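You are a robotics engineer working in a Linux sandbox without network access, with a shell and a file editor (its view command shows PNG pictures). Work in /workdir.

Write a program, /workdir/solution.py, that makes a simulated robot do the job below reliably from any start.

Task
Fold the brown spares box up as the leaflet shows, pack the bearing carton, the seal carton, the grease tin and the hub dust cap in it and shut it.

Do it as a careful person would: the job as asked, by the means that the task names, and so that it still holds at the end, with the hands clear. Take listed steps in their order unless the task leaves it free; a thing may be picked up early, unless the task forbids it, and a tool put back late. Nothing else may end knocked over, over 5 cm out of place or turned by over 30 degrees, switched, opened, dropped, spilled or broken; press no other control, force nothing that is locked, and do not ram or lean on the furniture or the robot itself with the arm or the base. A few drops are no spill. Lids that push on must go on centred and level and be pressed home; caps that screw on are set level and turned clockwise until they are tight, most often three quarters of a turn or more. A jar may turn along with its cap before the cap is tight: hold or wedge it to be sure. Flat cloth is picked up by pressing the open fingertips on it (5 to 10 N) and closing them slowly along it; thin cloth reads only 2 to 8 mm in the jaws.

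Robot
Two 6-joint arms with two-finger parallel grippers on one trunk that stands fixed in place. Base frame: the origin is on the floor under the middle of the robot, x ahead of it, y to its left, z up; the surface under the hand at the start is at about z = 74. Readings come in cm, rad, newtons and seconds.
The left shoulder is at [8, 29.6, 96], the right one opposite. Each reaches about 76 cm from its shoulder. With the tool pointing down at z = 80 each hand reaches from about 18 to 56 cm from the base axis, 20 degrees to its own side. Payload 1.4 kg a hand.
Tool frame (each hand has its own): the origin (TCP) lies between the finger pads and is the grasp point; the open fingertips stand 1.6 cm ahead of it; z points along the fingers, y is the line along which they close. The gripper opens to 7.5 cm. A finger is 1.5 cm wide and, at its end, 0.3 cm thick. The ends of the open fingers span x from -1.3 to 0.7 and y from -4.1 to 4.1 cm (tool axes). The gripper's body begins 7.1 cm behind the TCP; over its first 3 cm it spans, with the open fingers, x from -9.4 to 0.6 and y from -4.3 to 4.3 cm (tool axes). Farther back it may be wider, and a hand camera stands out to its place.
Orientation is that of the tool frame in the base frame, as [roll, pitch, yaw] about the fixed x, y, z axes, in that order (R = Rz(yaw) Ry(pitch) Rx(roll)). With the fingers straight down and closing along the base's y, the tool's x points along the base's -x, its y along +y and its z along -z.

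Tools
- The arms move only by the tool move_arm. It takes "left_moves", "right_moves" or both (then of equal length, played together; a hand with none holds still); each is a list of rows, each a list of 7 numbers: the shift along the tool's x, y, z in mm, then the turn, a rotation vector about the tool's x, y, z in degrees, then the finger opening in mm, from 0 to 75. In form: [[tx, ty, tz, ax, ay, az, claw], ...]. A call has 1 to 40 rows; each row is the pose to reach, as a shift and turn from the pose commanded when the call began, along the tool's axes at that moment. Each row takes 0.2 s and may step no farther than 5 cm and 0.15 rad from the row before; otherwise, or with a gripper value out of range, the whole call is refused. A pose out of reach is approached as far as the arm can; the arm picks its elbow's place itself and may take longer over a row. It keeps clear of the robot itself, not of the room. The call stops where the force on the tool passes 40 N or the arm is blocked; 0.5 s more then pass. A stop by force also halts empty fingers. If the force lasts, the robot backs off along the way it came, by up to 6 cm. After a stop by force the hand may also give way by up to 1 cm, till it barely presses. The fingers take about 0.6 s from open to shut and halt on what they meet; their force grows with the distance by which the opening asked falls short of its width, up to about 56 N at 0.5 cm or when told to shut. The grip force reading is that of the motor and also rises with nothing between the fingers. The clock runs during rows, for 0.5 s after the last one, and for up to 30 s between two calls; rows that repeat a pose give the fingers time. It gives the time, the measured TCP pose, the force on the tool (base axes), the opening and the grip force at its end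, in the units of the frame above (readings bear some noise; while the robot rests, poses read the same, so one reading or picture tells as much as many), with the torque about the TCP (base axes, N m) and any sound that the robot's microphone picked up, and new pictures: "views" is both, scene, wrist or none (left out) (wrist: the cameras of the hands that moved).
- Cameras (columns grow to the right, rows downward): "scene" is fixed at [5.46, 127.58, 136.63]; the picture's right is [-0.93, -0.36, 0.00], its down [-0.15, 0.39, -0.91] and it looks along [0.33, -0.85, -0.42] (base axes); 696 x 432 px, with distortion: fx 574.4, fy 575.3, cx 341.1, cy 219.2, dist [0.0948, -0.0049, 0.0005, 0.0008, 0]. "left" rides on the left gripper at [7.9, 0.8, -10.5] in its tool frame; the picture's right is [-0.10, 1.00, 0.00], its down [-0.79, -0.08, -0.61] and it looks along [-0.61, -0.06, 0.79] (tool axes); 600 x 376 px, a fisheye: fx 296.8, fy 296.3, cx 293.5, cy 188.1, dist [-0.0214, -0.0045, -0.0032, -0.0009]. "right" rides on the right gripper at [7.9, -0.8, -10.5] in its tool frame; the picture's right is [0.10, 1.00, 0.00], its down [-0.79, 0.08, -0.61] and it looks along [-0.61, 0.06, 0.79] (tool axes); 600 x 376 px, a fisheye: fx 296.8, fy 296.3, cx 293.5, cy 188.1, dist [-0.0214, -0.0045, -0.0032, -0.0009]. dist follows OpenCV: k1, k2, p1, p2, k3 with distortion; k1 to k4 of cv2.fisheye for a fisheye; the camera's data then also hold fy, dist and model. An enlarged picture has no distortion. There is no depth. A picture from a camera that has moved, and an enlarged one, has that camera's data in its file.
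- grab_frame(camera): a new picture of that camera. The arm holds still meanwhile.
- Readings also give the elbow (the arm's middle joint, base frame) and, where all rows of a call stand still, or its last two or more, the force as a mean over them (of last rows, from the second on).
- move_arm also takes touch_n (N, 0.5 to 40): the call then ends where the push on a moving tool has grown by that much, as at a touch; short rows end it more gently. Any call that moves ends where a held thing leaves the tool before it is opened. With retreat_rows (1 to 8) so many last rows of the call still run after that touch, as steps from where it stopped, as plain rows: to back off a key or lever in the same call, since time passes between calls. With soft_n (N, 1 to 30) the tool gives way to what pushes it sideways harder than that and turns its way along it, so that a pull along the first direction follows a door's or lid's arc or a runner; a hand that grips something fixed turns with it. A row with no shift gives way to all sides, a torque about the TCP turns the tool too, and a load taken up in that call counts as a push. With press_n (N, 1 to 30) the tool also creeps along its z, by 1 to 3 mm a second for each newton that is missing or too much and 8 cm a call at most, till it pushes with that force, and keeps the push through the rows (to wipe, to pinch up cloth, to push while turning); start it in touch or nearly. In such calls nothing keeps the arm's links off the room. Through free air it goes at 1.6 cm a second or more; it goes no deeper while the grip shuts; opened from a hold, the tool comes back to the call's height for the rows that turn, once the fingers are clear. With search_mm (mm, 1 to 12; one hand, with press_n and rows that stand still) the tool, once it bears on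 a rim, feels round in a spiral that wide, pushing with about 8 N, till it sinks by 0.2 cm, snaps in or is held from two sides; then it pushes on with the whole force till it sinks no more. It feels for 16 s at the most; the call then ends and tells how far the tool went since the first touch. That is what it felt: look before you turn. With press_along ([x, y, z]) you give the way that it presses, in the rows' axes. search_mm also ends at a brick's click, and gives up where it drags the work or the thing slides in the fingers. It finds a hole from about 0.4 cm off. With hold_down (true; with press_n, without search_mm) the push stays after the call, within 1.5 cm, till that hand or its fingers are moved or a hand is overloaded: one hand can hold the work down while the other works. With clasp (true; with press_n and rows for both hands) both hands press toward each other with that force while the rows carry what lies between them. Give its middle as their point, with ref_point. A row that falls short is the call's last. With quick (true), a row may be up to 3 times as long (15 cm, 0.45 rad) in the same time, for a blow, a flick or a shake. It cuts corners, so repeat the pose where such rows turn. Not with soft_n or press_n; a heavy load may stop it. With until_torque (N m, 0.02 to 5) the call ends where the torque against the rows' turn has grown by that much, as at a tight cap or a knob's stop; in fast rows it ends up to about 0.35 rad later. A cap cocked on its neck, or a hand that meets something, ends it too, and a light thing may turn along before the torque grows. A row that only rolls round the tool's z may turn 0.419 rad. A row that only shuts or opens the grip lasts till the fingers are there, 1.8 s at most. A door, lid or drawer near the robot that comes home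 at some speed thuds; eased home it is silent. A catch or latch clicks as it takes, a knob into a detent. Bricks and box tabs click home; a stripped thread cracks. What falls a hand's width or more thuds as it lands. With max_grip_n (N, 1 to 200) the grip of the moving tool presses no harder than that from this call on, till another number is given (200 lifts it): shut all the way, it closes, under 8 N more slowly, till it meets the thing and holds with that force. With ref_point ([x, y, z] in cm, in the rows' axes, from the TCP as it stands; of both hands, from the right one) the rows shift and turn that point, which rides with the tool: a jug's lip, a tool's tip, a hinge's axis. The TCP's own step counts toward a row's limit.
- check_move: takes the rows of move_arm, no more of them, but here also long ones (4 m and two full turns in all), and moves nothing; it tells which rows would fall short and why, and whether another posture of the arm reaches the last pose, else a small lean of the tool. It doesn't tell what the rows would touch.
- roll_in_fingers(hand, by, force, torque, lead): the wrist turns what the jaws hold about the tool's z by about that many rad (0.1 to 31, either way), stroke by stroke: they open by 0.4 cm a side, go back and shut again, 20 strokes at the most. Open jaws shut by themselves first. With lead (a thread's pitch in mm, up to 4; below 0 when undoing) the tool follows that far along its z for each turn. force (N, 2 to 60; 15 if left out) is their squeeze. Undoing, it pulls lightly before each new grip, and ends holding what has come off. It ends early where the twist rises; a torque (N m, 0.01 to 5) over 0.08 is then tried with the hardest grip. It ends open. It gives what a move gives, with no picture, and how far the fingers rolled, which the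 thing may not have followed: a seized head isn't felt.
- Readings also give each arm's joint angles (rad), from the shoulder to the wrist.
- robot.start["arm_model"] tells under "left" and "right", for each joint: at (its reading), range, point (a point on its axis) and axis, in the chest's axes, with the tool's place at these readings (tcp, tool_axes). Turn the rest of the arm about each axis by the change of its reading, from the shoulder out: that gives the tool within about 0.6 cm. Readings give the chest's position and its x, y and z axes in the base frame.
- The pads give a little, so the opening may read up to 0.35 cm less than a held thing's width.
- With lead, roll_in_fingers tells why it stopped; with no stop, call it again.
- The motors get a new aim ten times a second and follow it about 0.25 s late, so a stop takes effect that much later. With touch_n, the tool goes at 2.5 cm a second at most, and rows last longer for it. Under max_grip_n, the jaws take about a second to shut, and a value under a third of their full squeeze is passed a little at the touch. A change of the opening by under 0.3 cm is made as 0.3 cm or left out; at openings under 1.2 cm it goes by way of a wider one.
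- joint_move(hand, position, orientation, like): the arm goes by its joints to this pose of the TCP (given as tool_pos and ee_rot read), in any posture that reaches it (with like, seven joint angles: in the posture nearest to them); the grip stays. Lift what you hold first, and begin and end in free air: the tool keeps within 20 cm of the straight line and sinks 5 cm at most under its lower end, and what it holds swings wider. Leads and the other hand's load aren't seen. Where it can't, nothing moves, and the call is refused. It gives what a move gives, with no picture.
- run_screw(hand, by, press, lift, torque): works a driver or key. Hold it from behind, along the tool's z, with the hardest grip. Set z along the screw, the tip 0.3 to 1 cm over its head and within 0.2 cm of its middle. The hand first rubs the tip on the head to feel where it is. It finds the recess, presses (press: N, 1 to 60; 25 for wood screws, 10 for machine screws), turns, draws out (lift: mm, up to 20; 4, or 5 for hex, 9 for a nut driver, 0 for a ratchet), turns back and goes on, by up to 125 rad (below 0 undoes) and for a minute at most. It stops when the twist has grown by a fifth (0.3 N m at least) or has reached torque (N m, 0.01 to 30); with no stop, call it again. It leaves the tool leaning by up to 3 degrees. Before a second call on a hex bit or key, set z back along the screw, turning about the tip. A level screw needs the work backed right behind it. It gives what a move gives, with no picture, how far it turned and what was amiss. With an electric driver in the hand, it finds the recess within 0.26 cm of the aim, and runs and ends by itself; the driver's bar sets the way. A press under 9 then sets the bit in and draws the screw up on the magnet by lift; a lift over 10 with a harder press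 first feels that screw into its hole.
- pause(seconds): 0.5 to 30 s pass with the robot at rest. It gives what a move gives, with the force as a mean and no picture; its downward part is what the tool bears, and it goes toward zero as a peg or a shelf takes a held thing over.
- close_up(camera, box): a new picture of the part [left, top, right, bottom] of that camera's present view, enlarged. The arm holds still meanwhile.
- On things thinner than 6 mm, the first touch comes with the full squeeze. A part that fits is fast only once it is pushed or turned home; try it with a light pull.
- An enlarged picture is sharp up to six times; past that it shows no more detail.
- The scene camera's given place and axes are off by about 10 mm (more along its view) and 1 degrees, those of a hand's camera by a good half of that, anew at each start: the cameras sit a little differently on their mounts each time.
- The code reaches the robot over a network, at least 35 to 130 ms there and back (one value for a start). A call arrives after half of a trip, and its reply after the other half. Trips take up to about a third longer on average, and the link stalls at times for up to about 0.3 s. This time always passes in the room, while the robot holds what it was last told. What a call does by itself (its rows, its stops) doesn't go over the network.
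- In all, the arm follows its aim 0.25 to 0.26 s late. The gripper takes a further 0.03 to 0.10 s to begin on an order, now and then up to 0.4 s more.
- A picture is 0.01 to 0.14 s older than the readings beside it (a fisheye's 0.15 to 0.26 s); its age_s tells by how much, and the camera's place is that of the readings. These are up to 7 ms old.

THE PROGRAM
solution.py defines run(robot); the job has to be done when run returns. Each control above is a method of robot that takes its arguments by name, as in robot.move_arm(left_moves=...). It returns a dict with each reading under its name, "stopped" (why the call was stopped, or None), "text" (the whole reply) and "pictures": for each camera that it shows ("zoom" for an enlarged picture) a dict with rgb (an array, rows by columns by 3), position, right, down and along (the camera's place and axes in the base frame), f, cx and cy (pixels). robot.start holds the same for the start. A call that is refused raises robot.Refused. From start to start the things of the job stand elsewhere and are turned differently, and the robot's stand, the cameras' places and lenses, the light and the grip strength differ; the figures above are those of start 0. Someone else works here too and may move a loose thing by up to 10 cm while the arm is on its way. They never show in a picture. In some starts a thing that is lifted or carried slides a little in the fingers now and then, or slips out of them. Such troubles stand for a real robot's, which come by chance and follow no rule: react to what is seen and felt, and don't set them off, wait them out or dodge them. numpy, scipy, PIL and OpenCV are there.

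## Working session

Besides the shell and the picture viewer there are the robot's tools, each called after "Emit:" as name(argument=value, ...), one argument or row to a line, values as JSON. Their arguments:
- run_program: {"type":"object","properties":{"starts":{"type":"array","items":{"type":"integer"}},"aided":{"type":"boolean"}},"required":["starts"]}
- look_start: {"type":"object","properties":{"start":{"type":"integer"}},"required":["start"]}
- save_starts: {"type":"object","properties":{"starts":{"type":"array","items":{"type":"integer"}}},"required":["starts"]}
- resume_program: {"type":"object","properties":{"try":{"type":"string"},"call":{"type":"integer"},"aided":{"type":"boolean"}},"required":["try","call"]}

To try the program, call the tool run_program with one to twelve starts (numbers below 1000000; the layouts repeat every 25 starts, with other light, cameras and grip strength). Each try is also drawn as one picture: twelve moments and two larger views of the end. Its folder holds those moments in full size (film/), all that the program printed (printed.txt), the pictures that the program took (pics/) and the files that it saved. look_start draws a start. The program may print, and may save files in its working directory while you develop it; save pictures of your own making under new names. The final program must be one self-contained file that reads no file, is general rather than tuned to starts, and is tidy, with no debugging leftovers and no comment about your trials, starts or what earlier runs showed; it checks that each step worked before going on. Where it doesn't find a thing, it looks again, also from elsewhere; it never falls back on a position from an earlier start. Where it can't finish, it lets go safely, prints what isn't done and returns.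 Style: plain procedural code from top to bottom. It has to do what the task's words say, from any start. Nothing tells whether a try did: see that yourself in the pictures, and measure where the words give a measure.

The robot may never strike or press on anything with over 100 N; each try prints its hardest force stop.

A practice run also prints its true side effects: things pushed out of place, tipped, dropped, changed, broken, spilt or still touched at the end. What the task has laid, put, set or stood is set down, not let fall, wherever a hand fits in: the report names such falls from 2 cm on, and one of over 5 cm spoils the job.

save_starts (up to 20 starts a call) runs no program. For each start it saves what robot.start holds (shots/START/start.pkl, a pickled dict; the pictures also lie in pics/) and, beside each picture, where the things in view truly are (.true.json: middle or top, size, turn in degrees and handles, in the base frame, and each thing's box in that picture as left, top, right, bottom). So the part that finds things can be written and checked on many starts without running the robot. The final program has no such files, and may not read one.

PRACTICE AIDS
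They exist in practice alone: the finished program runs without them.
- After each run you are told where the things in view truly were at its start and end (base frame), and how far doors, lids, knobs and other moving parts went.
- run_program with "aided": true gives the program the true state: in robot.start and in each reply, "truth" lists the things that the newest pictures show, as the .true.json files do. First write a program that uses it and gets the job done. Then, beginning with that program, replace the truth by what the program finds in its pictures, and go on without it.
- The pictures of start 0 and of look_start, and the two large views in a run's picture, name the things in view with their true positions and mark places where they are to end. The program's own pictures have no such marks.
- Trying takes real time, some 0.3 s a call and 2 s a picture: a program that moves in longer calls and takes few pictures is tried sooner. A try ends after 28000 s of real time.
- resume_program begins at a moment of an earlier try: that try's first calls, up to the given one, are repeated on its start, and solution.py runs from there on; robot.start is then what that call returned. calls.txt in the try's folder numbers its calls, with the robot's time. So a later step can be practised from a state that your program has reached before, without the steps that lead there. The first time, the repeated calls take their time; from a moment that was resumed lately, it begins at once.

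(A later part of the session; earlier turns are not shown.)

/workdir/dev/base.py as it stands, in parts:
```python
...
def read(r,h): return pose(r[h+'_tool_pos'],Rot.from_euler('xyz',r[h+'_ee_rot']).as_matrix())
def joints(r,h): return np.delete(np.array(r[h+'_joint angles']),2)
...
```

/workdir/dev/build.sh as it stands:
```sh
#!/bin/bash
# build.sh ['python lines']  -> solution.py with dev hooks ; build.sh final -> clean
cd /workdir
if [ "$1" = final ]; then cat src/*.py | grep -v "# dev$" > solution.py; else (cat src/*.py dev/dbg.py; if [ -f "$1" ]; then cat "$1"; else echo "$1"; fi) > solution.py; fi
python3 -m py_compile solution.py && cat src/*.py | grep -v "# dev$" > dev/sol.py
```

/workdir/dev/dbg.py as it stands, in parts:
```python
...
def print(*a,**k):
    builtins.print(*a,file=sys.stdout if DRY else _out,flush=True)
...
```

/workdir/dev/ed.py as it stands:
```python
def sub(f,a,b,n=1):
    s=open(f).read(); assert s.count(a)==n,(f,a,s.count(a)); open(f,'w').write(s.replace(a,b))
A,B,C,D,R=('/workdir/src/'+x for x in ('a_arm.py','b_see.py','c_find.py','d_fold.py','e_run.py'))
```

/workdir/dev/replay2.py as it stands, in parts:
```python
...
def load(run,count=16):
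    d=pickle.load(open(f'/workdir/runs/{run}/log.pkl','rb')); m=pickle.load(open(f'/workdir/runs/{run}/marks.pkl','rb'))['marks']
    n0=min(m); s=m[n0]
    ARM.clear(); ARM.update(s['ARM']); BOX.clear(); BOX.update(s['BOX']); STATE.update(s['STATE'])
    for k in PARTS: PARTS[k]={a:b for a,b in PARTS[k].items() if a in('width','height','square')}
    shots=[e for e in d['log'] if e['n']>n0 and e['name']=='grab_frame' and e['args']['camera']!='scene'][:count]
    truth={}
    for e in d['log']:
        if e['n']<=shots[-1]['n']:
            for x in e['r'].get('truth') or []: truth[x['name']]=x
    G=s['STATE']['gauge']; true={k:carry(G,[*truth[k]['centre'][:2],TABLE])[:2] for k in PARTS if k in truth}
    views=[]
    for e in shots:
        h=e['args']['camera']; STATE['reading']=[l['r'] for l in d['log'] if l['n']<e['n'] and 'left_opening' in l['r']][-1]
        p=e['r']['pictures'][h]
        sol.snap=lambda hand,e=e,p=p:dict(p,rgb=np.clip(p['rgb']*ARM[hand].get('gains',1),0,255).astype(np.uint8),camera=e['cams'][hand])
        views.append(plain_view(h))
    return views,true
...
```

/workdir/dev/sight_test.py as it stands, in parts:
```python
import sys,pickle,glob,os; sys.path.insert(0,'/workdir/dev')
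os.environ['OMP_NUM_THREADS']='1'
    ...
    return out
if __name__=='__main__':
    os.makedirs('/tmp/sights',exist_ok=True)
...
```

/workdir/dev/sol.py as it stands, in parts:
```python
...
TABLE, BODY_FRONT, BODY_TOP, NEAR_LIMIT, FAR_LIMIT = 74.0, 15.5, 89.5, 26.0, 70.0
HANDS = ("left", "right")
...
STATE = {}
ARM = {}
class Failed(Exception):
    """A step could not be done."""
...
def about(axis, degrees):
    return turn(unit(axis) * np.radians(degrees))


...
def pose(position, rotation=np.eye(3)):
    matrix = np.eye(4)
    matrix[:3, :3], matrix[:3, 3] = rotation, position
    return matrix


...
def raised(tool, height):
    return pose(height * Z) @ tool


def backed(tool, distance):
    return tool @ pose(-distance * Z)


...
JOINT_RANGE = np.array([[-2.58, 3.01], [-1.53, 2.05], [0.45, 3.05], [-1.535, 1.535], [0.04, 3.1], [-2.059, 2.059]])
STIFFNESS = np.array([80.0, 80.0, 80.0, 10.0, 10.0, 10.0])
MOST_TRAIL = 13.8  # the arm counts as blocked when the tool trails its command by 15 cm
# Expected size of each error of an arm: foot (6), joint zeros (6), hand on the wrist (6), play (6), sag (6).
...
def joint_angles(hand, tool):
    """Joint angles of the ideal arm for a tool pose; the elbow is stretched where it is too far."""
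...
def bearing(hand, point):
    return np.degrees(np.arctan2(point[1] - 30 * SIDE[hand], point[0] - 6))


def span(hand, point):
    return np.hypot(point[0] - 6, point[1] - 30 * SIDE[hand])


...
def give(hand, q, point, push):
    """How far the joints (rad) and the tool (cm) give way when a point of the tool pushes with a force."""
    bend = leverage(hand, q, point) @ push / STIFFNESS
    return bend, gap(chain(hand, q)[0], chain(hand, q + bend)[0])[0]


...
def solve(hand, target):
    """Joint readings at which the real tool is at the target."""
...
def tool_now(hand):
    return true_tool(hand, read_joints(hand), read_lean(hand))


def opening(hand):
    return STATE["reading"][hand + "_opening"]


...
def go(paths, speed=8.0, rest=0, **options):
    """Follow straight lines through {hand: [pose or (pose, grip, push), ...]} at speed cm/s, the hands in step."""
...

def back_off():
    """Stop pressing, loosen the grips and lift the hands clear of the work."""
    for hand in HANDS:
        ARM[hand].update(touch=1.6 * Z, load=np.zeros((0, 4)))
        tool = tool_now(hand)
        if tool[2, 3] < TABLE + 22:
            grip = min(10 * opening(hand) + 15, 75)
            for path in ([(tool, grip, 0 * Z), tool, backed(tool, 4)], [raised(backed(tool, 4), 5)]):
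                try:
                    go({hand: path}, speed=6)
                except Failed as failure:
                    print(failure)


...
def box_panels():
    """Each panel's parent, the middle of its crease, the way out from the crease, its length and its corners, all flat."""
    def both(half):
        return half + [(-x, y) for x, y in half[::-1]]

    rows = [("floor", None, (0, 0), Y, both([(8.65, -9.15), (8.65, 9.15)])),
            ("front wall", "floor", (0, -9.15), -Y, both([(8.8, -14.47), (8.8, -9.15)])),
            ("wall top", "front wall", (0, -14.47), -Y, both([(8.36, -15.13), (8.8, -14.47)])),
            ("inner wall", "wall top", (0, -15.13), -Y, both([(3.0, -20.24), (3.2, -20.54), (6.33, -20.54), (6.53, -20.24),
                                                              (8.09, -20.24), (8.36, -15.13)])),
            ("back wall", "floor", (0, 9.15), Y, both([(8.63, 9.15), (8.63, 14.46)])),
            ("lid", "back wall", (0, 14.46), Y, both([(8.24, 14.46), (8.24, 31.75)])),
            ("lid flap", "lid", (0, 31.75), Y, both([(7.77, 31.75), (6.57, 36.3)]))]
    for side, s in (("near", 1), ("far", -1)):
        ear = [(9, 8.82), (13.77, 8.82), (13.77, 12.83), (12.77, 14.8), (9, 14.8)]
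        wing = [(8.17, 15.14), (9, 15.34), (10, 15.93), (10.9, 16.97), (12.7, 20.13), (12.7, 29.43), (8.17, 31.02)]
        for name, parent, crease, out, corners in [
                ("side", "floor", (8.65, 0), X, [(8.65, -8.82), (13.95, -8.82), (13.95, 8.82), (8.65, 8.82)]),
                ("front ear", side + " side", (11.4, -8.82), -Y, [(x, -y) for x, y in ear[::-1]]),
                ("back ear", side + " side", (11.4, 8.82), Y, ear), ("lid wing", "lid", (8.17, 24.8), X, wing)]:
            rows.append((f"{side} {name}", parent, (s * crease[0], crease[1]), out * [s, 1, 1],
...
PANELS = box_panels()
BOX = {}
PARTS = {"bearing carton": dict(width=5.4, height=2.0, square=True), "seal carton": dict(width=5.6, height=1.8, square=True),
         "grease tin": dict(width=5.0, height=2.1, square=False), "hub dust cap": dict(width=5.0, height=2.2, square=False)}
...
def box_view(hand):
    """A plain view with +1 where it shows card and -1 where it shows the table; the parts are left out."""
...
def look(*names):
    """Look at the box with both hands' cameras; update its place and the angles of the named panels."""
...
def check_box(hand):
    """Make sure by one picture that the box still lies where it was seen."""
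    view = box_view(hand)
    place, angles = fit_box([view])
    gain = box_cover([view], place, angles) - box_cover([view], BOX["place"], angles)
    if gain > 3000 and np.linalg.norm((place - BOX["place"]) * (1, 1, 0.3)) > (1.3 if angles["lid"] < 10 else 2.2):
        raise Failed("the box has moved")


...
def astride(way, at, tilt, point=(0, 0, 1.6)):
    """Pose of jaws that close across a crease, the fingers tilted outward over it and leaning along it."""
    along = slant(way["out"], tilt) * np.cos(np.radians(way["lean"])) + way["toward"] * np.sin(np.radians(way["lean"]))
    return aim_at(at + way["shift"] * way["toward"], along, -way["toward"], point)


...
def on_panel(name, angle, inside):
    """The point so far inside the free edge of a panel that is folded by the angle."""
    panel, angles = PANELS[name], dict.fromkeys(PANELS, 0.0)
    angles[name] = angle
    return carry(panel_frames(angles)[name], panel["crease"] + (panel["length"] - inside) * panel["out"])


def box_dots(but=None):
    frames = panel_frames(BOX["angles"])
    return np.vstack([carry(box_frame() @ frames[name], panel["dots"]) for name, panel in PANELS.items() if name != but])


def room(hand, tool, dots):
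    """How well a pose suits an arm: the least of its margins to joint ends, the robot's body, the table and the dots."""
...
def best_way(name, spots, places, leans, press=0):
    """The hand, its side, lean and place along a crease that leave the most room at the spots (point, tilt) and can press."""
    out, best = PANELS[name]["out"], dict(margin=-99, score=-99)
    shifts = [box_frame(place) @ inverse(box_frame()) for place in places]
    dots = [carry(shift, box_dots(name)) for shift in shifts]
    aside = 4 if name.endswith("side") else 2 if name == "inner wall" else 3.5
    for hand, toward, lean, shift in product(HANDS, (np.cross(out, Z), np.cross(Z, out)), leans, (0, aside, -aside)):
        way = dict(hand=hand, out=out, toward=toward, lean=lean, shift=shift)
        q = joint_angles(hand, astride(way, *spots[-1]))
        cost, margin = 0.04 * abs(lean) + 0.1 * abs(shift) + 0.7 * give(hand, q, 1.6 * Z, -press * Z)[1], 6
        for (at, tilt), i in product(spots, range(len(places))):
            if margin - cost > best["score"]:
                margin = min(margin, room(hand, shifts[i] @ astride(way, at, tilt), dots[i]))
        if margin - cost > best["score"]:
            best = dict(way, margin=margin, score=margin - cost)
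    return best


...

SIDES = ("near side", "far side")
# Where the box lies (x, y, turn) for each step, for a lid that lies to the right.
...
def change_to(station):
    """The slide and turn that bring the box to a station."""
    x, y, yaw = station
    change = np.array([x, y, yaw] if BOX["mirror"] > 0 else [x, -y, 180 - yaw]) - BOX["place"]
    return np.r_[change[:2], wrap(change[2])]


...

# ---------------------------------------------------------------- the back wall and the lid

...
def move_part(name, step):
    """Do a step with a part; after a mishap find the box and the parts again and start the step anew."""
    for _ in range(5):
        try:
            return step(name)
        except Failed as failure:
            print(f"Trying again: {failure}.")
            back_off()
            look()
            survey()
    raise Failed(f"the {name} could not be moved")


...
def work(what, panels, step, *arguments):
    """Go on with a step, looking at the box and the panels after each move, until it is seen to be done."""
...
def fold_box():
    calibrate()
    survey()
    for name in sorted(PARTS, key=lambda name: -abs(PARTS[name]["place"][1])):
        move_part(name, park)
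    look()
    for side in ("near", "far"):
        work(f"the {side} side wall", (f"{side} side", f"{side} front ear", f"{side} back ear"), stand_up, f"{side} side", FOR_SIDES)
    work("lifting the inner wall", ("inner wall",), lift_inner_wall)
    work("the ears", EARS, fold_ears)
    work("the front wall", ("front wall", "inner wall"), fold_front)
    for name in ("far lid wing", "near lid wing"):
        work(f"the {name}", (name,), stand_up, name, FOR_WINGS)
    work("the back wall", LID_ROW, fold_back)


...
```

```bash
cd /workdir && cat > dev/seq.py <<'E'
import sys,re
for d in sys.argv[1:]:
    L=[l.split() for l in open(f'runs/{d}/calls.txt')]
    out=[];t0=0
    for l in L:
        n,t,name=int(l[0]),float(l[1]),l[3]
        out.append((n,{'move_arm':'m','grab_frame':'G','joint_move':'J','close_up':'C'}.get(name,'?'),t-t0)); t0=t
    s=''.join(o[1] for o in out)
    print(d)
    # split at looks (GG)
    pos=0
    for m in re.finditer('mmGG|JmGG',s):
        seg=s[pos:m.end()]
        if pos>0: print('  ',pos+1,re.sub('m{3,}',lambda k:f'm{len(k[0])}',seg)[:70])
        pos=m.end()
E
python3 dev/seq.py 082_start8013 083_start56404 083_start777706 081_start8001 083_start305510 > /tmp/seq.txt; pr -5 -t -w 200 /tmp/seq.txt | head -50
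```

```text
082_start8013				   586 mmGm10GG				   553 mmGm10GG				081_start8001				   130 m8GG
   130 m8GG				083_start56404				083_start777706				   130 m8GG				   140 m8GG
   140 m8GG				   112 m8GG				   127 m8GG				   140 mmGm13GG				   150 mmGm11JmJmGG
   150 mmGm10GG				   122 m8GG				   137 m8GG				   158 m8GG				   170 mmGm9GG
   165 mmGm12GG				   132 mmGm12GG				   147 mmGm12GG				   168 mmGm9GG				   184 mmGm5GG
   182 mmGm9GG				   149 mmGm9GG				   164 mmGm9GG				   182 mmGm13GG				   194 mmGm6JmJmGG
   196 mmGm8JmJmGG			   163 mmGm8JmJmGG			   178 mmGm8JmJmGG			   200 mmGm9GG				   209 mmGm12GG
   213 mmGm12GG				   180 mmGm12GG				   195 mmGm12GG				   214 mmGm5GG				   226 mmGm9GG
   230 mmGm9GG				   197 mmGm9GG				   212 mmGm9GG				   224 mmGm14GG				   240 mmGm5GG
   244 mmGm5GG				   211 mmGm5GG				   226 mmGm5GG				   243 mmGm20GG				   250 mmGm13JmJmGG
   254 mmGm14GG				   221 mmGm14GG				   236 mmGm14GG				   268 mmGm10GG				   272 mmGm20GG
   273 mmGm20GG				   240 mmGm20GG				   255 mmGm20GG				   283 mmGm14GG				   297 mmGm10GG
   298 mmGm10GG				   265 mmGm10GG				   280 mmGm10GG				   302 mmGm20GG				   312 mmGm14GG
   313 mmGm14GG				   280 mmGm14GG				   295 mmGm14GG				   327 mmGm5GG				   331 mmGm18JmJmGG
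   332 mmGm18JmJmGG			   299 mmGm18JmJmGG			   314 mmGm20GG				   337 mmGm4JmJmGG			   358 mmGm5GG
   359 mmGm5GG				   326 mmGm5GG				   339 mmGm5GG				   350 mmGm10JmJmGG			   368 mmGm10JmJmGG
   369 mmGm12GG				   336 mmGm12GG				   349 mmGm12GG				   369 mmGm9GG				   387 mmGm9GG
   386 mmGm9GG				   353 mmGm9GG				   366 mmGm9GG				   383 mmGm12GG				   401 mmGm12GG
   400 mmGm12GG				   367 mmGm13GG				   380 mmGm12GG				   400 mmGm9GG				   418 mmGm9GG
   417 mmGm9GG				   385 mmGm9GG				   397 mmGm9GG				   414 mmGm5GG				   432 mmGm5GG
   431 mmGm5GG				   399 mmGm5GG				   411 mmGm5GG				   424 mmGm12GG				   442 mmGm12GG
   441 mmGm12GG				   409 mmGm12GG				   421 mmGm12GG				   441 mmGm20GG				   459 mmGm20GG
   458 mmGm20GG				   426 mmGm20GG				   438 mmGm20GG				   466 mmGmmGm4Gm4GmGmmGm4Gm4GmmGmmGm4G    484 mmGmmGm4Gm4GmGmmGm4Gm4GmmGmmGm5G
   483 mmGmmGm4Gm4GmGmmGm4Gm4GmmGmmGm3J    451 mmGmmGm3Jm4JmGG			   463 mmGmmGm4Gm4GmGmmGm4Gm4GmmGmmGm4G    532 mmGm10GG				   551 mmGm10GG
   532 mmGmGmGmGmmGmGmGmGmmGmmGm4Gm4GmG    469 mmGmGmGmGmmGmGmGmGmmGmmGm4Gm4GmG    529 mmGm10GG				083_start305510
```

```bash
cd /workdir && dev/build.sh final && cat > dev/ways.py <<'E'
import sys,pickle,glob,collections,numpy as np
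sys.path.insert(0,'/workdir/dev')
import sol
from sol import *
from multiprocessing import Pool
runs=sorted(glob.glob('/workdir/runs/084_*'))+sorted(glob.glob('/workdir/runs/073_*'))
def load(run):
    d=pickle.load(open(run+'/marks.pkl','rb'))['marks']
    return d
class Stop(Exception): pass
def one(args):
    run,seed=args
    marks=load(run); rng=np.random.default_rng(seed); out=[]
    seen=set()
    for n,m in marks.items():
        st=m['STATE']['stage']
        name={'the near side wall':'near side','the far side wall':'far side','the far lid wing':'far lid wing','the near lid wing':'near lid wing','lifting the inner wall':'inner wall','the back wall':'lid flap'}.get(st)
        if not name or name in seen: continue
        seen.add(name)
        ARM.update(m['ARM']); BOX.update(m['BOX']); STATE.update(m['STATE']); PARTS.update(m['PARTS'])
        station={'near side':FOR_SIDES,'far side':FOR_SIDES,'inner wall':FOR_FRONT,'lid flap':FOR_LID}.get(name,FOR_WINGS)
        off=np.r_[rng.uniform(-1.4,1.4,2),rng.uniform(-4.5,4.5)]
        BOX['place']=BOX['place']+change_to(station)+off
        for op in ('pinch','crease'):
            if op=='crease' and name in('inner wall','lid flap'): continue
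            BOX['angles'][name]=0 if op=='pinch' else rng.uniform(24,32)
            got={}
            bw=sol.best_way
            def spy(name_,spots,places,leans,press=0):
                got['way']=bw(name_,spots,places,leans,press); got['spots']=spots; raise Stop
            sol.best_way=spy
            try: (sol.pinch_up if op=='pinch' else sol.crease)(name)
            except Stop: pass
            sol.best_way=bw
            w=got['way']
            q=[solve(w['hand'],astride(w,*s)) for s in got['spots']]
            out.append((name,op,BOX['hands'].index(w['hand']),tuple(w['toward'].astype(int)[:2].tolist()),w['lean'],w['shift'],w['margin'],min(x[2] for x in q)))
    return out
if __name__=='__main__':
    with Pool(8) as p: res=sum(p.map(one,[(r,100*i+k) for i,r in enumerate(runs) for k in range(int(sys.argv[1]))]),[])
    T=collections.defaultdict(list)
    for r in res: T[r[:6]].append(r[6:])
    for k in sorted(T):
        a=np.array(T[k]); print(k,len(a),'margin %.1f..%.1f q3 %.2f %.2f %.2f'%(a[:,0].min(),a[:,0].max(),a[:,1].min(),np.median(a[:,1]),a[:,1].max()))
E
nproc; time OMP_NUM_THREADS=1 OPENBLAS_NUM_THREADS=1 python3 dev/ways.py 5
```

```text
2
('far lid wing', 'crease', 0, (0, 1), 15, -3.5) 27 margin -1.2..-1.1 q3 0.45 0.57 0.72
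('far lid wing', 'crease', 0, (0, 1), 30, 0) 33 margin -1.5..-1.5 q3 0.59 0.85 0.99
('far lid wing', 'pinch', 0, (0, 1), 8, -3.5) 27 margin 5.2..6.0 q3 0.71 0.77 0.93
('far lid wing', 'pinch', 0, (0, 1), 14, -3.5) 33 margin 6.0..6.0 q3 0.74 0.93 1.02
('far side', 'crease', 1, (0, -1), 15, -4) 10 margin 3.5..3.7 q3 0.93 0.99 1.04
('far side', 'crease', 1, (0, -1), 15, 0) 50 margin 3.4..3.7 q3 0.64 0.88 1.11
('far side', 'pinch', 1, (0, -1), 0, -4) 60 margin 5.5..6.0 q3 0.82 1.03 1.22
('inner wall', 'pinch', 0, (-1, 0), 8, -2) 60 margin 5.7..5.7 q3 1.35 1.47 1.58
('lid flap', 'pinch', 1, (-1, 0), 0, -3.5) 19 margin 5.3..5.5 q3 0.90 1.15 1.36
('lid flap', 'pinch', 1, (-1, 0), 8, -3.5) 36 margin 6.0..6.0 q3 1.14 1.43 1.56
('near lid wing', 'crease', 0, (0, 1), 15, -3.5) 34 margin -1.9..-1.0 q3 0.43 0.70 0.93
('near lid wing', 'crease', 0, (0, 1), 15, 0) 2 margin -0.5..-0.5 q3 0.50 0.51 0.51
('near lid wing', 'crease', 0, (0, 1), 30, 0) 24 margin -2.0..-1.6 q3 1.15 1.29 1.40
('near lid wing', 'pinch', 0, (0, 1), 8, -3.5) 28 margin 5.3..6.0 q3 0.71 0.79 0.93
('near lid wing', 'pinch', 0, (0, 1), 14, -3.5) 32 margin 6.0..6.0 q3 0.88 0.99 1.07
('near side', 'crease', 1, (0, -1), 15, 0) 12 margin 3.7..4.6 q3 0.83 1.02 1.25
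('near side', 'crease', 1, (0, -1), 15, 4) 48 margin 4.3..4.7 q3 0.69 0.88 1.07
('near side', 'pinch', 1, (0, -1), 0, -4) 38 margin 4.7..6.0 q3 0.99 1.10 1.21
('near side', 'pinch', 1, (0, -1), 0, 0) 13 margin 6.0..6.0 q3 0.80 0.87 1.02
('near side', 'pinch', 1, (0, -1), 8, -4) 6 margin 5.6..6.0 q3 1.17 1.27 1.29
('near side', 'pinch', 1, (0, -1), 8, 0) 3 margin 6.0..6.0 q3 0.89 1.15 1.22
real	0m50.403s
user	1m38.155s
sys	0m0.800s
```

```bash
cd /workdir && cat > /tmp/w2.py <<'E'
import sys,pickle,glob,numpy as np
sys.path.insert(0,'/workdir/dev')
import sol
from sol import *
np.set_printoptions(precision=2,suppress=True,linewidth=200)
marks=pickle.load(open(glob.glob('/workdir/runs/084_start8020')[0]+'/marks.pkl','rb'))['marks']
ms={m['STATE']['stage']:m for n,m in sorted(marks.items(),reverse=True)}
for st in [(30.3,18,226),(30.3,20,226),(30.3,22,226),(30.3,20,222),(30.3,20,230),(30.3,22,230),(30.3,18,222)]:
  print(st)
  for name in ('far lid wing','near lid wing'):
    m=ms['the '+name]
    ARM.update(m['ARM']); BOX.update(m['BOX']); STATE.update(m['STATE']); PARTS.update(m['PARTS'])
    BOX['place']=BOX['place']+change_to(st)
    out=PANELS[name]['out']; dots=box_dots(name)
    begin,most=26,154
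    first = (on_panel(name, begin, 1.2), max(begin - 90, -22))
    cs = [(on_panel(name, most, 2), most - 90), (first[0] + 4 * Z, first[1]), first, (on_panel(name, 105, 2), 15)]
    length, start = PANELS[name]["length"], on_panel(name, 0, 3.5)
    ps=[(on_panel(name, 57, length / 2), 57), (start + 5 * Z, -5), (start, -5)]
    for op,spots,ways in (('pinch',ps,((14,-3.5),)),('crease',cs,((30,0),(30,-3.5),(22,-3.5),(15,-3.5)))):
      for lean,shift in ways:
        w=dict(hand='left',out=out,toward=Y,lean=lean,shift=shift)
        T=[astride(w,*s) for s in spots]
        print('  ',name[:4],op,lean,shift,'q3',np.array([solve('left',t)[2] for t in T]),'room',np.array([room('left',t,dots) for t in T]).round(1))
E
python3 /tmp/w2.py
```

```text
(30.3, 18, 226)
   far  pinch 14 -3.5 q3 [1.48 0.99 1.06] room [ 7.9 12.2 13.9]
   far  crease 30 0 q3 [1.68 0.95 0.99 1.54] room [-1.5 11.2 12.3 10.9]
   far  crease 30 -3.5 q3 [1.87 1.21 1.24 1.74] room [-1.5 17.7 15.1  9. ]
   far  crease 22 -3.5 q3 [1.68 0.89 0.94 1.54] room [-4.2  9.7 11.1 15.5]
   far  crease 15 -3.5 q3 [1.47 0.34 0.51 1.34] room [-1.1 -3.9  0.3 20.9]
   near pinch 14 -3.5 q3 [1.06 1.31 1.37] room [ 7.9 11.2 11.2]
   near crease 30 0 q3 [1.31 1.5  1.53 1.58] room [-1.8  9.3  9.3 10.9]
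   near crease 30 -3.5 q3 [1.51 1.7  1.73 1.78] room [-1.8  6.8  6.8  8.2]
   near crease 22 -3.5 q3 [1.16 1.47 1.51 1.57] room [-4.4  7.2  7.2 13.7]
   near crease 15 -3.5 q3 [0.73 1.25 1.29 1.36] room [-2.2  7.6  7.6 14.8]
(30.3, 20, 226)
   far  pinch 14 -3.5 q3 [1.58 1.05 1.12] room [ 7.9 13.8 14.1]
   far  crease 30 0 q3 [1.76 0.98 1.02 1.6 ] room [-1.5 11.9 13.  10.9]
   far  crease 30 -3.5 q3 [1.95 1.22 1.26 1.8 ] room [-1.5 18.1 15.1  9. ]
   far  crease 22 -3.5 q3 [1.77 0.92 0.97 1.6 ] room [-4.2 10.5 11.8 15.5]
   far  crease 15 -3.5 q3 [1.58 0.47 0.59 1.41] room [-1.1 -0.7  2.2 21.4]
   near pinch 14 -3.5 q3 [1.1  1.42 1.47] room [ 7.9 11.2 11.2]
   near crease 30 0 q3 [1.32 1.6  1.63 1.65] room [-1.8  9.3  9.3 10.9]
   near crease 30 -3.5 q3 [1.51 1.79 1.82 1.84] room [-1.8  6.8  6.8  8.2]
   near crease 22 -3.5 q3 [1.16 1.58 1.62 1.64] room [-4.4  7.2  7.2 13.7]
   near crease 15 -3.5 q3 [0.75 1.37 1.41 1.44] room [-2.2  7.6  7.6 14.8]
(30.3, 22, 226)
   far  pinch 14 -3.5 q3 [1.67 1.11 1.17] room [ 7.9 15.2 14.1]
   far  crease 30 0 q3 [1.84 1.   1.04 1.66] room [-1.5 12.4 13.6 10.9]
   far  crease 30 -3.5 q3 [2.02 1.23 1.27 1.84] room [-1.5 18.3 15.1  9. ]
   far  crease 22 -3.5 q3 [1.86 0.94 0.99 1.66] room [-4.2 11.  12.3 15.5]
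   far  crease 15 -3.5 q3 [1.68 0.54 0.64 1.48] room [-1.1  1.   3.5 21.4]
   near pinch 14 -3.5 q3 [1.14 1.51 1.56] room [ 7.9 11.2 11.2]
   near crease 30 0 q3 [1.33 1.7  1.73 1.71] room [-1.8  9.3  9.3 10.9]
   near crease 30 -3.5 q3 [1.5  1.88 1.91 1.89] room [-1.8  6.8  6.8  8.2]
   near crease 22 -3.5 q3 [1.16 1.68 1.72 1.7 ] room [-4.4  7.2  7.2 13.7]
   near crease 15 -3.5 q3 [0.77 1.49 1.53 1.51] room [-2.2  7.6  7.6 14.8]
(30.3, 20, 222)
   far  pinch 14 -3.5 q3 [1.63 1.04 1.11] room [ 7.9 13.6 14.1]
   far  crease 30 0 q3 [1.81 0.93 0.98 1.62] room [-1.5 10.7 11.9 10.9]
   far  crease 30 -3.5 q3 [1.99 1.18 1.22 1.81] room [-1.5 17.  15.1  9. ]
   far  crease 22 -3.5 q3 [1.82 0.87 0.92 1.62] room [-4.2  9.2 10.6 15.5]
   far  crease 15 -3.5 q3 [1.64 0.31 0.5  1.43] room [-1.1 -4.6 -0.1 21.2]
   near pinch 14 -3.5 q3 [1.07 1.47 1.52] room [ 7.9 10.2 10.2]
   near crease 30 0 q3 [1.28 1.67 1.7  1.67] room [-1.8  8.1  8.1 10.9]
   near crease 30 -3.5 q3 [1.46 1.85 1.88 1.86] room [-1.8  5.8  5.8  8.2]
   near crease 22 -3.5 q3 [1.1  1.65 1.68 1.66] room [-4.4  6.   6.  13. ]
   near crease 15 -3.5 q3 [0.66 1.45 1.49 1.46] room [-2.2  6.4  6.4 14.1]
(30.3, 20, 230)
   far  pinch 14 -3.5 q3 [1.53 1.07 1.13] room [ 7.9 14.2 14.1]
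   far  crease 30 0 q3 [1.72 1.03 1.07 1.59] room [-1.5 13.2 14.2 10.9]
   far  crease 30 -3.5 q3 [1.91 1.27 1.3  1.79] room [-1.5 19.2 15.1  9. ]
   far  crease 22 -3.5 q3 [1.72 0.97 1.03 1.59] room [-4.2 11.9 13.1 15.5]
   far  crease 15 -3.5 q3 [1.51 0.58 0.67 1.39] room [-1.1  2.1  4.4 21.6]
   near pinch 14 -3.5 q3 [1.14 1.37 1.42] room [ 7.9 12.2 12.2]
   near crease 30 0 q3 [1.37 1.54 1.57 1.63] room [-1.8 10.6 10.6 10.9]
   near crease 30 -3.5 q3 [1.56 1.73 1.76 1.82] room [-1.8  7.9  7.9  8.2]
   near crease 22 -3.5 q3 [1.23 1.52 1.55 1.62] room [-4.4  8.3  8.3 14.3]
   near crease 15 -3.5 q3 [0.84 1.3  1.34 1.42] room [-2.2  8.9  8.9 15.5]
(30.3, 22, 230)
   far  pinch 14 -3.5 q3 [1.62 1.12 1.18] room [ 7.9 15.4 14.1]
   far  crease 30 0 q3 [1.8  1.04 1.08 1.65] room [-1.5 13.5 14.6 10.9]
   far  crease 30 -3.5 q3 [1.98 1.27 1.31 1.83] room [-1.5 19.3 15.1  9. ]
   far  crease 22 -3.5 q3 [1.81 0.99 1.04 1.65] room [-4.2 12.2 13.4 15.5]
   far  crease 15 -3.5 q3 [1.62 0.62 0.71 1.46] room [-1.1  3.   5.1 21.6]
   near pinch 14 -3.5 q3 [1.16 1.46 1.51] room [ 7.9 12.2 12.2]
   near crease 30 0 q3 [1.37 1.64 1.67 1.69] room [-1.8 10.6 10.6 10.9]
   near crease 30 -3.5 q3 [1.55 1.83 1.86 1.88] room [-1.8  7.9  7.9  8.2]
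   near crease 22 -3.5 q3 [1.22 1.62 1.65 1.68] room [-4.4  8.3  8.3 14.3]
   near crease 15 -3.5 q3 [0.84 1.42 1.46 1.48] room [-2.2  8.9  8.9 15.5]
(30.3, 18, 222)
   far  pinch 14 -3.5 q3 [1.53 0.97 1.04] room [ 7.9 11.8 13.5]
   far  crease 30 0 q3 [1.72 0.89 0.94 1.55] room [-1.5  9.8 11.  10.9]
   far  crease 30 -3.5 q3 [1.91 1.16 1.2  1.75] room [-1.5 16.5 15.1  9. ]
   far  crease 22 -3.5 q3 [1.73 0.83 0.89 1.55] room [-4.2  8.1  9.6 15.5]
   far  crease 15 -3.5 q3 [1.54 0.24 0.35 1.35] room [-1.1 -6.5 -3.8 21.2]
   near pinch 14 -3.5 q3 [1.03 1.37 1.42] room [ 7.9 10.2 10.2]
   near crease 30 0 q3 [1.26 1.56 1.59 1.6 ] room [-1.8  8.1  8.1 10.9]
   near crease 30 -3.5 q3 [1.46 1.76 1.79 1.8 ] room [-1.8  5.8  5.8  8.2]
   near crease 22 -3.5 q3 [1.09 1.54 1.58 1.59] room [-4.4  6.   6.  13. ]
   near crease 15 -3.5 q3 [0.62 1.33 1.37 1.38] room [-2.2  6.4  6.4 14.1]
```

```bash
cd /workdir && python3 - <<'E'
exec(open('dev/ed.py').read())
sub(A,'''def back_off():
    """Stop pressing, loosen the grips and lift the hands clear of the work."""
    for hand in HANDS:
        ARM[hand].update(touch=1.6 * Z, load=np.zeros((0, 4)))
        tool = tool_now(hand)
        if tool[2, 3] < TABLE + 22:
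            grip = min(10 * opening(hand) + 15, 75)
            for path in ([(tool, grip, 0 * Z), tool, backed(tool, 4)], [raised(backed(tool, 4), 5)]):
                try:
                    go({hand: path}, speed=6)
                except Failed as failure:
                    print(failure)
''','''def within_reach(hand, tool):
    """A pose, drawn toward the shoulder if the elbow would be stretched."""
    step = pose(-0.5 * about(Z, bearing(hand, tool[:3, 3])) @ X)
    while solve(hand, tool)[2] < JOINT_RANGE[2, 0] and span(hand, tool[:3, 3]) > 30:
        tool = step @ tool
    return tool


def back_off():
    """Stop pressing, loosen the grips and lift the hands clear of the work."""
    for hand in HANDS:
        ARM[hand].update(touch=1.6 * Z, load=np.zeros((0, 4)))
        tool = tool_now(hand)
        if tool[2, 3] < TABLE + 22:
            grip = min(10 * opening(hand) + 15, 75)
            for goal in (tool, backed(tool, 4), raised(backed(tool, 4), 5)):
                try:
                    go({hand: [(within_reach(hand, goal), grip, 0 * Z)]}, speed=6, rest=1)
                except Failed as failure:
                    print(f"While backing off, {failure}.")
''')
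sub(D,'''        q = joint_angles(hand, astride(way, *spots[-1]))
        cost, margin = 0.04 * abs(lean) + 0.1 * abs(shift) + 0.7 * give(hand, q, 1.6 * Z, -press * Z)[1], 6
''','''        joints = [joint_angles(hand, astride(way, *spot)) for spot in spots]
        stretch = max(BENT_ELBOW - min(q[2] for q in joints), 0)
        cost, margin = 0.04 * abs(lean) + 0.1 * abs(shift) + 8 * stretch + 0.7 * give(hand, joints[-1], 1.6 * Z, -press * Z)[1], 6
''')
sub(A,'''MOST_TRAIL = 13.8''','''BENT_ELBOW = 0.85  # with a straighter elbow the tool is neither steady nor where it is read to be
MOST_TRAIL = 13.8''')
sub(C,'''    """Make sure by one picture that the box still lies where it was seen."""
    view = box_view(hand)
''','''    """Make sure by one picture that the box still lies where it was seen, unless both cameras have just disproved such a picture."""
    if np.linalg.norm((STATE.pop("doubted", 999) - BOX["place"]) * (1, 1, 0.3)) < 0.8:
        return
    view = box_view(hand)
''')
sub(C,'''        raise Failed("the box has moved")''','''        STATE["doubted"] = BOX["place"]
        raise Failed("the box has moved")''')
sub(R,'''            print(f"Trying again: {failure}.")
            back_off()
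            look()''','''            print(f"Trying the {name} again: {failure}.")
            back_off()
            look()''')
sub(R,'''print(f"Trying again: {failure}.")
            STATE''','''print(f"Trying {what} again: {failure}.")
            STATE''')
E
dev/build.sh final && python3 dev/lint.py; sed -i 's/Pool(8)/Pool(2)/' dev/ways.py; time OMP_NUM_THREADS=1 OPENBLAS_NUM_THREADS=1 python3 dev/ways.py 5
```

```text
unused top run
comment 99 # with a straighter elbow the tool is neither steady nor where it is read to be
comment 100 # the arm counts as blocked when the tool trails its command by 15 cm
comment 101 # Expected size of each error of an arm: foot (6), joint zeros (6), hand on the wrist (6), play (6), sag (6).
comment 104 # Balls (x, y, z, radius) that hold the hand behind its fingers, in the tool frame.
comment 257 # a stop also ends the push of the hand that holds the work down
comment 902 # panels in a row are searched by their angles to the table
comment 994 # in warm light bright metal is brownish too, but paler
comment 997 # red, blue, green
comment 1085 # in the box, the walls may hide some of it
comment 1208 # Where the box lies (x, y, turn) for each step, for a lid that lies to the right.
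comment 1305 # the fingertip has slid into the crease already
comment 1474 # strokes of the jaws that follow the clicks and work the tabs right down
comment 1558 # the arms keep clear of an open lid till it is seen to be shut
comment 1604 # the robot keeps open fingers off its body
comment 1729 # it has slipped into the box, and there it may stay
comment 1818 # the flap is in, but not yet home
comment 1820 # a wing may have caught on a side wall that leans in
{'taking', 'clicks', 'places', 'out of reach', 'views', 'robot', 'reading', 'doubted', 'lid tried', 'busy'}
1886 lines
('far lid wing', 'crease', 0, (0, 1), 30, -3.5) 6 margin -1.5..-1.5 q3 0.98 1.06 1.11
('far lid wing', 'crease', 0, (0, 1), 30, 0) 54 margin -1.5..-1.5 q3 0.77 0.99 1.11
('far lid wing', 'pinch', 0, (0, 1), 8, -3.5) 17 margin 5.5..6.0 q3 0.72 0.81 0.93
('far lid wing', 'pinch', 0, (0, 1), 14, -3.5) 43 margin 6.0..6.0 q3 0.74 0.95 1.05
('far side', 'crease', 1, (0, -1), 15, -4) 19 margin 3.5..3.7 q3 0.93 1.04 1.15
('far side', 'crease', 1, (0, -1), 15, 0) 41 margin 3.5..3.7 q3 0.70 0.91 1.11
('far side', 'pinch', 1, (0, -1), 0, -4) 60 margin 5.5..6.0 q3 0.82 1.03 1.22
('inner wall', 'pinch', 0, (-1, 0), 8, -2) 60 margin 5.7..5.7 q3 1.35 1.47 1.58
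('lid flap', 'pinch', 1, (-1, 0), 0, -3.5) 19 margin 5.3..5.5 q3 0.90 1.15 1.36
('lid flap', 'pinch', 1, (-1, 0), 8, -3.5) 36 margin 6.0..6.0 q3 1.14 1.43 1.56
('near lid wing', 'crease', 0, (0, 1), 15, -3.5) 11 margin -1.9..-1.0 q3 0.78 0.88 0.93
('near lid wing', 'crease', 0, (0, 1), 30, 0) 49 margin -2.0..-1.6 q3 1.15 1.29 1.44
('near lid wing', 'pinch', 0, (0, 1), 8, -3.5) 21 margin 5.4..6.0 q3 0.72 0.81 0.93
('near lid wing', 'pinch', 0, (0, 1), 14, -3.5) 39 margin 6.0..6.0 q3 0.88 1.00 1.12
('near side', 'crease', 1, (0, -1), 15, 0) 15 margin 3.6..4.6 q3 0.83 1.07 1.25
('near side', 'crease', 1, (0, -1), 15, 4) 45 margin 4.3..4.7 q3 0.69 0.89 1.07
('near side', 'pinch', 1, (0, -1), 0, -4) 41 margin 4.7..6.0 q3 0.99 1.11 1.25
('near side', 'pinch', 1, (0, -1), 0, 0) 10 margin 6.0..6.0 q3 0.81 0.89 1.02
('near side', 'pinch', 1, (0, -1), 8, -4) 6 margin 5.6..6.0 q3 1.17 1.27 1.29
('near side', 'pinch', 1, (0, -1), 8, 0) 3 margin 6.0..6.0 q3 0.89 1.15 1.22
real	0m46.305s
user	1m26.840s
sys	0m0.426s
```

```bash
cd /workdir && python3 - <<'E'
exec(open('dev/ed.py').read())
sub(D,'joints = [joint_angles(hand, astride(way, *spot)) for spot in spots]','joints = [solve(hand, astride(way, *spot)) for spot in spots]')
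E
dev/build.sh final; time OMP_NUM_THREADS=1 OPENBLAS_NUM_THREADS=1 python3 dev/ways.py 5
```

```text
('far lid wing', 'crease', 0, (0, 1), 30, -3.5) 8 margin -1.5..-1.5 q3 0.98 1.07 1.11
('far lid wing', 'crease', 0, (0, 1), 30, 0) 52 margin -1.5..-1.5 q3 0.81 0.99 1.11
('far lid wing', 'pinch', 0, (0, 1), 8, -3.5) 22 margin 5.8..6.0 q3 0.73 0.79 0.93
('far lid wing', 'pinch', 0, (0, 1), 14, -3.5) 38 margin 6.0..6.0 q3 0.74 0.94 1.04
('far side', 'crease', 1, (0, -1), 15, -4) 23 margin 3.5..3.7 q3 0.93 1.05 1.15
('far side', 'crease', 1, (0, -1), 15, 0) 37 margin 3.5..3.7 q3 0.80 0.94 1.11
('far side', 'pinch', 1, (0, -1), 0, -4) 59 margin 6.0..6.0 q3 0.82 1.03 1.22
('far side', 'pinch', 1, (0, -1), 8, -4) 1 margin 6.0..6.0 q3 1.18 1.18 1.18
('inner wall', 'pinch', 0, (-1, 0), 8, -2) 60 margin 5.7..5.7 q3 1.35 1.47 1.58
('lid flap', 'pinch', 1, (-1, 0), 0, -3.5) 25 margin 5.0..5.5 q3 0.90 1.26 1.36
('lid flap', 'pinch', 1, (-1, 0), 8, -3.5) 30 margin 6.0..6.0 q3 1.14 1.42 1.56
('near lid wing', 'crease', 0, (0, 1), 15, -3.5) 14 margin -1.9..-1.0 q3 0.78 0.86 0.93
('near lid wing', 'crease', 0, (0, 1), 30, 0) 46 margin -2.0..-1.6 q3 1.15 1.28 1.44
('near lid wing', 'pinch', 0, (0, 1), 8, -3.5) 22 margin 5.8..6.0 q3 0.74 0.81 0.93
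('near lid wing', 'pinch', 0, (0, 1), 14, -3.5) 38 margin 6.0..6.0 q3 0.88 1.00 1.10
('near side', 'crease', 1, (0, -1), 15, 0) 16 margin 3.2..4.6 q3 0.83 1.08 1.25
('near side', 'crease', 1, (0, -1), 15, 4) 44 margin 4.3..4.7 q3 0.71 0.89 1.07
('near side', 'pinch', 1, (0, -1), 0, -4) 39 margin 4.6..6.0 q3 0.99 1.10 1.21
('near side', 'pinch', 1, (0, -1), 0, 0) 12 margin 6.0..6.0 q3 0.81 0.88 1.02
('near side', 'pinch', 1, (0, -1), 8, -4) 6 margin 5.6..6.0 q3 1.17 1.27 1.29
('near side', 'pinch', 1, (0, -1), 8, 0) 3 margin 6.0..6.0 q3 0.89 1.14 1.15
real	1m59.758s
user	3m43.558s
sys	0m0.529s
```

```bash
cd /workdir && python3 - <<'E'
exec(open('dev/ed.py').read())
sub(D,'''        joints = [solve(hand, astride(way, *spot)) for spot in spots]
        stretch = max(BENT_ELBOW - min(q[2] for q in joints), 0)
        cost, margin = 0.04 * abs(lean) + 0.1 * abs(shift) + 8 * stretch + 0.7 * give(hand, joints[-1], 1.6 * Z, -press * Z)[1], 6
        for (at, tilt), i in product(spots, range(len(places))):
            if margin - cost > best["score"]:
                margin = min(margin, room(hand, shifts[i] @ astride(way, at, tilt), dots[i]))
        if margin - cost > best["score"]:
            best = dict(way, margin=margin, score=margin - cost)
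''','''        q = joint_angles(hand, astride(way, *spots[-1]))
        cost, margin, elbow = 0.04 * abs(lean) + 0.1 * abs(shift) + 0.7 * give(hand, q, 1.6 * Z, -press * Z)[1], 6, BENT_ELBOW
        for (at, tilt), i in product(spots, range(len(places))):
            if margin - cost > best["score"]:
                tool = shifts[i] @ astride(way, at, tilt)
                margin, elbow = min(margin, room(hand, tool, dots[i])), min(elbow, solve(hand, tool)[2])
        score = margin - cost - 14 * (BENT_ELBOW - elbow)
        if score > best["score"]:
            best = dict(way, margin=margin, score=score)
''')
E
dev/build.sh final; time OMP_NUM_THREADS=1 OPENBLAS_NUM_THREADS=1 python3 dev/ways.py 5
```

```text
('far lid wing', 'crease', 0, (0, 1), 30, -3.5) 12 margin -1.5..-1.5 q3 0.98 1.09 1.13
('far lid wing', 'crease', 0, (0, 1), 30, 0) 48 margin -1.5..-1.5 q3 0.83 0.99 1.11
('far lid wing', 'pinch', 0, (0, 1), 8, -3.5) 11 margin 6.0..6.0 q3 0.80 0.84 0.93
('far lid wing', 'pinch', 0, (0, 1), 14, -3.5) 49 margin 6.0..6.0 q3 0.74 0.96 1.07
('far side', 'crease', 1, (0, -1), 15, -4) 24 margin 3.5..3.7 q3 0.93 1.05 1.15
('far side', 'crease', 1, (0, -1), 15, 0) 36 margin 3.5..3.7 q3 0.83 0.94 1.11
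('far side', 'pinch', 1, (0, -1), 0, -4) 60 margin 5.5..6.0 q3 0.82 1.03 1.22
('inner wall', 'pinch', 0, (-1, 0), 8, -2) 60 margin 5.7..5.7 q3 1.35 1.47 1.58
('lid flap', 'pinch', 1, (-1, 0), 0, -3.5) 19 margin 5.3..5.5 q3 0.90 1.15 1.36
('lid flap', 'pinch', 1, (-1, 0), 8, -3.5) 36 margin 6.0..6.0 q3 1.14 1.43 1.56
('near lid wing', 'crease', 0, (0, 1), 15, -3.5) 11 margin -1.9..-1.0 q3 0.80 0.88 0.93
('near lid wing', 'crease', 0, (0, 1), 30, 0) 49 margin -2.0..-1.6 q3 1.15 1.29 1.44
('near lid wing', 'pinch', 0, (0, 1), 8, -3.5) 16 margin 6.0..6.0 q3 0.77 0.83 0.93
('near lid wing', 'pinch', 0, (0, 1), 14, -3.5) 44 margin 6.0..6.0 q3 0.88 1.02 1.12
('near side', 'crease', 1, (0, -1), 15, 0) 19 margin 2.6..4.6 q3 0.83 1.10 1.25
('near side', 'crease', 1, (0, -1), 15, 4) 41 margin 4.3..4.7 q3 0.73 0.89 1.07
('near side', 'pinch', 1, (0, -1), 0, -4) 40 margin 4.7..6.0 q3 0.99 1.11 1.21
('near side', 'pinch', 1, (0, -1), 0, 0) 11 margin 6.0..6.0 q3 0.81 0.88 1.02
('near side', 'pinch', 1, (0, -1), 8, -4) 6 margin 5.6..6.0 q3 1.17 1.27 1.29
('near side', 'pinch', 1, (0, -1), 8, 0) 3 margin 6.0..6.0 q3 0.89 1.15 1.22
real	1m39.388s
user	3m6.564s
sys	0m0.443s
```

```bash
cd /workdir; (dev/dry 20 400 > /tmp/d20.txt &  dev/dry 10 400 > /tmp/d10.txt; wait); grep "way\|!\|Not done\|Trying\|shut" /tmp/d20.txt | cut -c1-140; echo; grep "way\|!\|Not done\|Trying\|shut" /tmp/d10.txt | cut -c1-140
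```

```text
  way near side right [0, -1] 0 -4 6.0
  way near side right [0, -1] 15 0 3.3
  way far side right [0, -1] 0 -4 6
  way far side right [0, -1] 15 -4 3.6
  way near side left [0, 1] 0 0 6
  way far side right [0, -1] 30 0 6
  way inner wall left [-1, 0] 8 -2 5.7
  way near side left [0, 1] -15 4 4.0
  way far side left [0, 1] 30 0 6
  way far lid wing left [0, 1] 14 -3.5 6
  way far lid wing left [0, 1] 30 0 -1.5
  ! grip_and_bend:1361 crease:1372 {'table': (0.11, 'l rail row20/21')}
  ! crease:1374 stand_up:1795 {'table': (0.11, 'l rail row27/28')}
  ! crease:1376 stand_up:1795 {'table': (0.11, 'l rail row1/2')}
  way near lid wing left [0, 1] 14 -3.5 6
  way near lid wing left [0, 1] 30 0 -1.6
  ! grip_and_bend:1361 crease:1372 {'table': (0.11, 'l rail row20/21')}
  ! crease:1374 stand_up:1795 {'table': (0.11, 'l rail row27/28')}
  ! crease:1376 stand_up:1795 {'table': (0.11, 'l rail row1/2')}
  way near side right [0, 1] -15 4 4.0
  way far side left [0, 1] 15 0 6
  way lid flap right [-1, 0] 0 -3.5 5.6
[372] t1072 shutting the lid [  39.     2.5 -158. ]
The box is folded, packed and shut.

  way near side left [0, -1] 8 0 6
  way near side left [0, -1] 15 0 3.0
  way far side left [0, -1] 0 -4 6
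  way far side left [0, -1] 15 -4 3.6
  way near side left [0, -1] 0 0 6
  way far side left [0, -1] 30 0 6
  way inner wall right [-1, 0] 8 -2 5.7
  way near side right [0, 1] -15 4 4.0
  way far side right [0, 1] 30 0 6
  way far lid wing right [0, 1] 14 -3.5 6
  way far lid wing right [0, 1] 30 0 -1.5
  ! grip_and_bend:1361 crease:1372 {'table': (0.11, 'r rail row20/21')}
  ! crease:1374 stand_up:1795 {'table': (0.11, 'r rail row27/28')}
  ! crease:1376 stand_up:1795 {'table': (0.11, 'r rail row1/2')}
  way near lid wing right [0, 1] 14 -3.5 6
  way near lid wing right [0, 1] 30 0 -1.6
  ! grip_and_bend:1361 crease:1372 {'table': (0.11, 'r rail row20/21')}
  ! crease:1374 stand_up:1795 {'table': (0.11, 'r rail row27/28')}
  ! crease:1376 stand_up:1795 {'table': (0.11, 'r rail row1/2')}
  way near side left [0, 1] -15 4 4.0
  way far side right [0, 1] 15 0 6
  way lid flap left [-1, 0] 0 -3.5 5.6
[363] t1031 shutting the lid [ 39.   -2.5 -22. ]
The box is folded, packed and shut.
```

```bash
cd /workdir && for s in 20 10; do ( cat dev/src_081/*.py dev/dbg.py > /tmp/old_$s.py; cd /tmp; OMP_NUM_THREADS=1 OPENBLAS_NUM_THREADS=1 DRY=$s python3 -c "
import runpy,types,pickle
g=runpy.run_path('/tmp/old_$s.py'); g['run'](types.SimpleNamespace(start=pickle.load(open('/workdir/shots/$s/start.pkl','rb'))))" > /tmp/o$s.txt 2>&1 ) & done; wait; for s in 20 10; do diff <(grep "way" /tmp/o$s.txt) <(grep "way" /tmp/d$s.txt); done
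```

```text
2c2
<   way near side right [0, -1] 15 4 4.7
---
>   way near side right [0, -1] 15 0 3.3
4c4
<   way far side right [0, -1] 15 0 3.6
---
>   way far side right [0, -1] 15 -4 3.6
6c6
<   way far side right [0, -1] 15 -4 6
---
>   way far side right [0, -1] 30 0 6
13c13
<   way near lid wing left [0, 1] 15 -3.5 -1.1
---
>   way near lid wing left [0, 1] 30 0 -1.6
2c2
<   way near side left [0, -1] 15 4 4.3
---
>   way near side left [0, -1] 15 0 3.0
4c4
<   way far side left [0, -1] 15 0 3.6
---
>   way far side left [0, -1] 15 -4 3.6
6c6
<   way far side left [0, -1] 15 -4 6
---
>   way far side left [0, -1] 30 0 6
13c13
<   way near lid wing right [0, 1] 15 -3.5 -1.1
---
>   way near lid wing right [0, 1] 30 0 -1.6
```

```bash
cd /workdir && dev/build.sh final && python3 dev/lint.py | tail -2 && cp solution.py dev/final_087.py && grep -c "# dev" solution.py
```

```text
{'reading', 'busy', 'taking', 'doubted', 'lid tried', 'views', 'robot', 'clicks', 'places', 'out of reach'}
1887 lines
0
```

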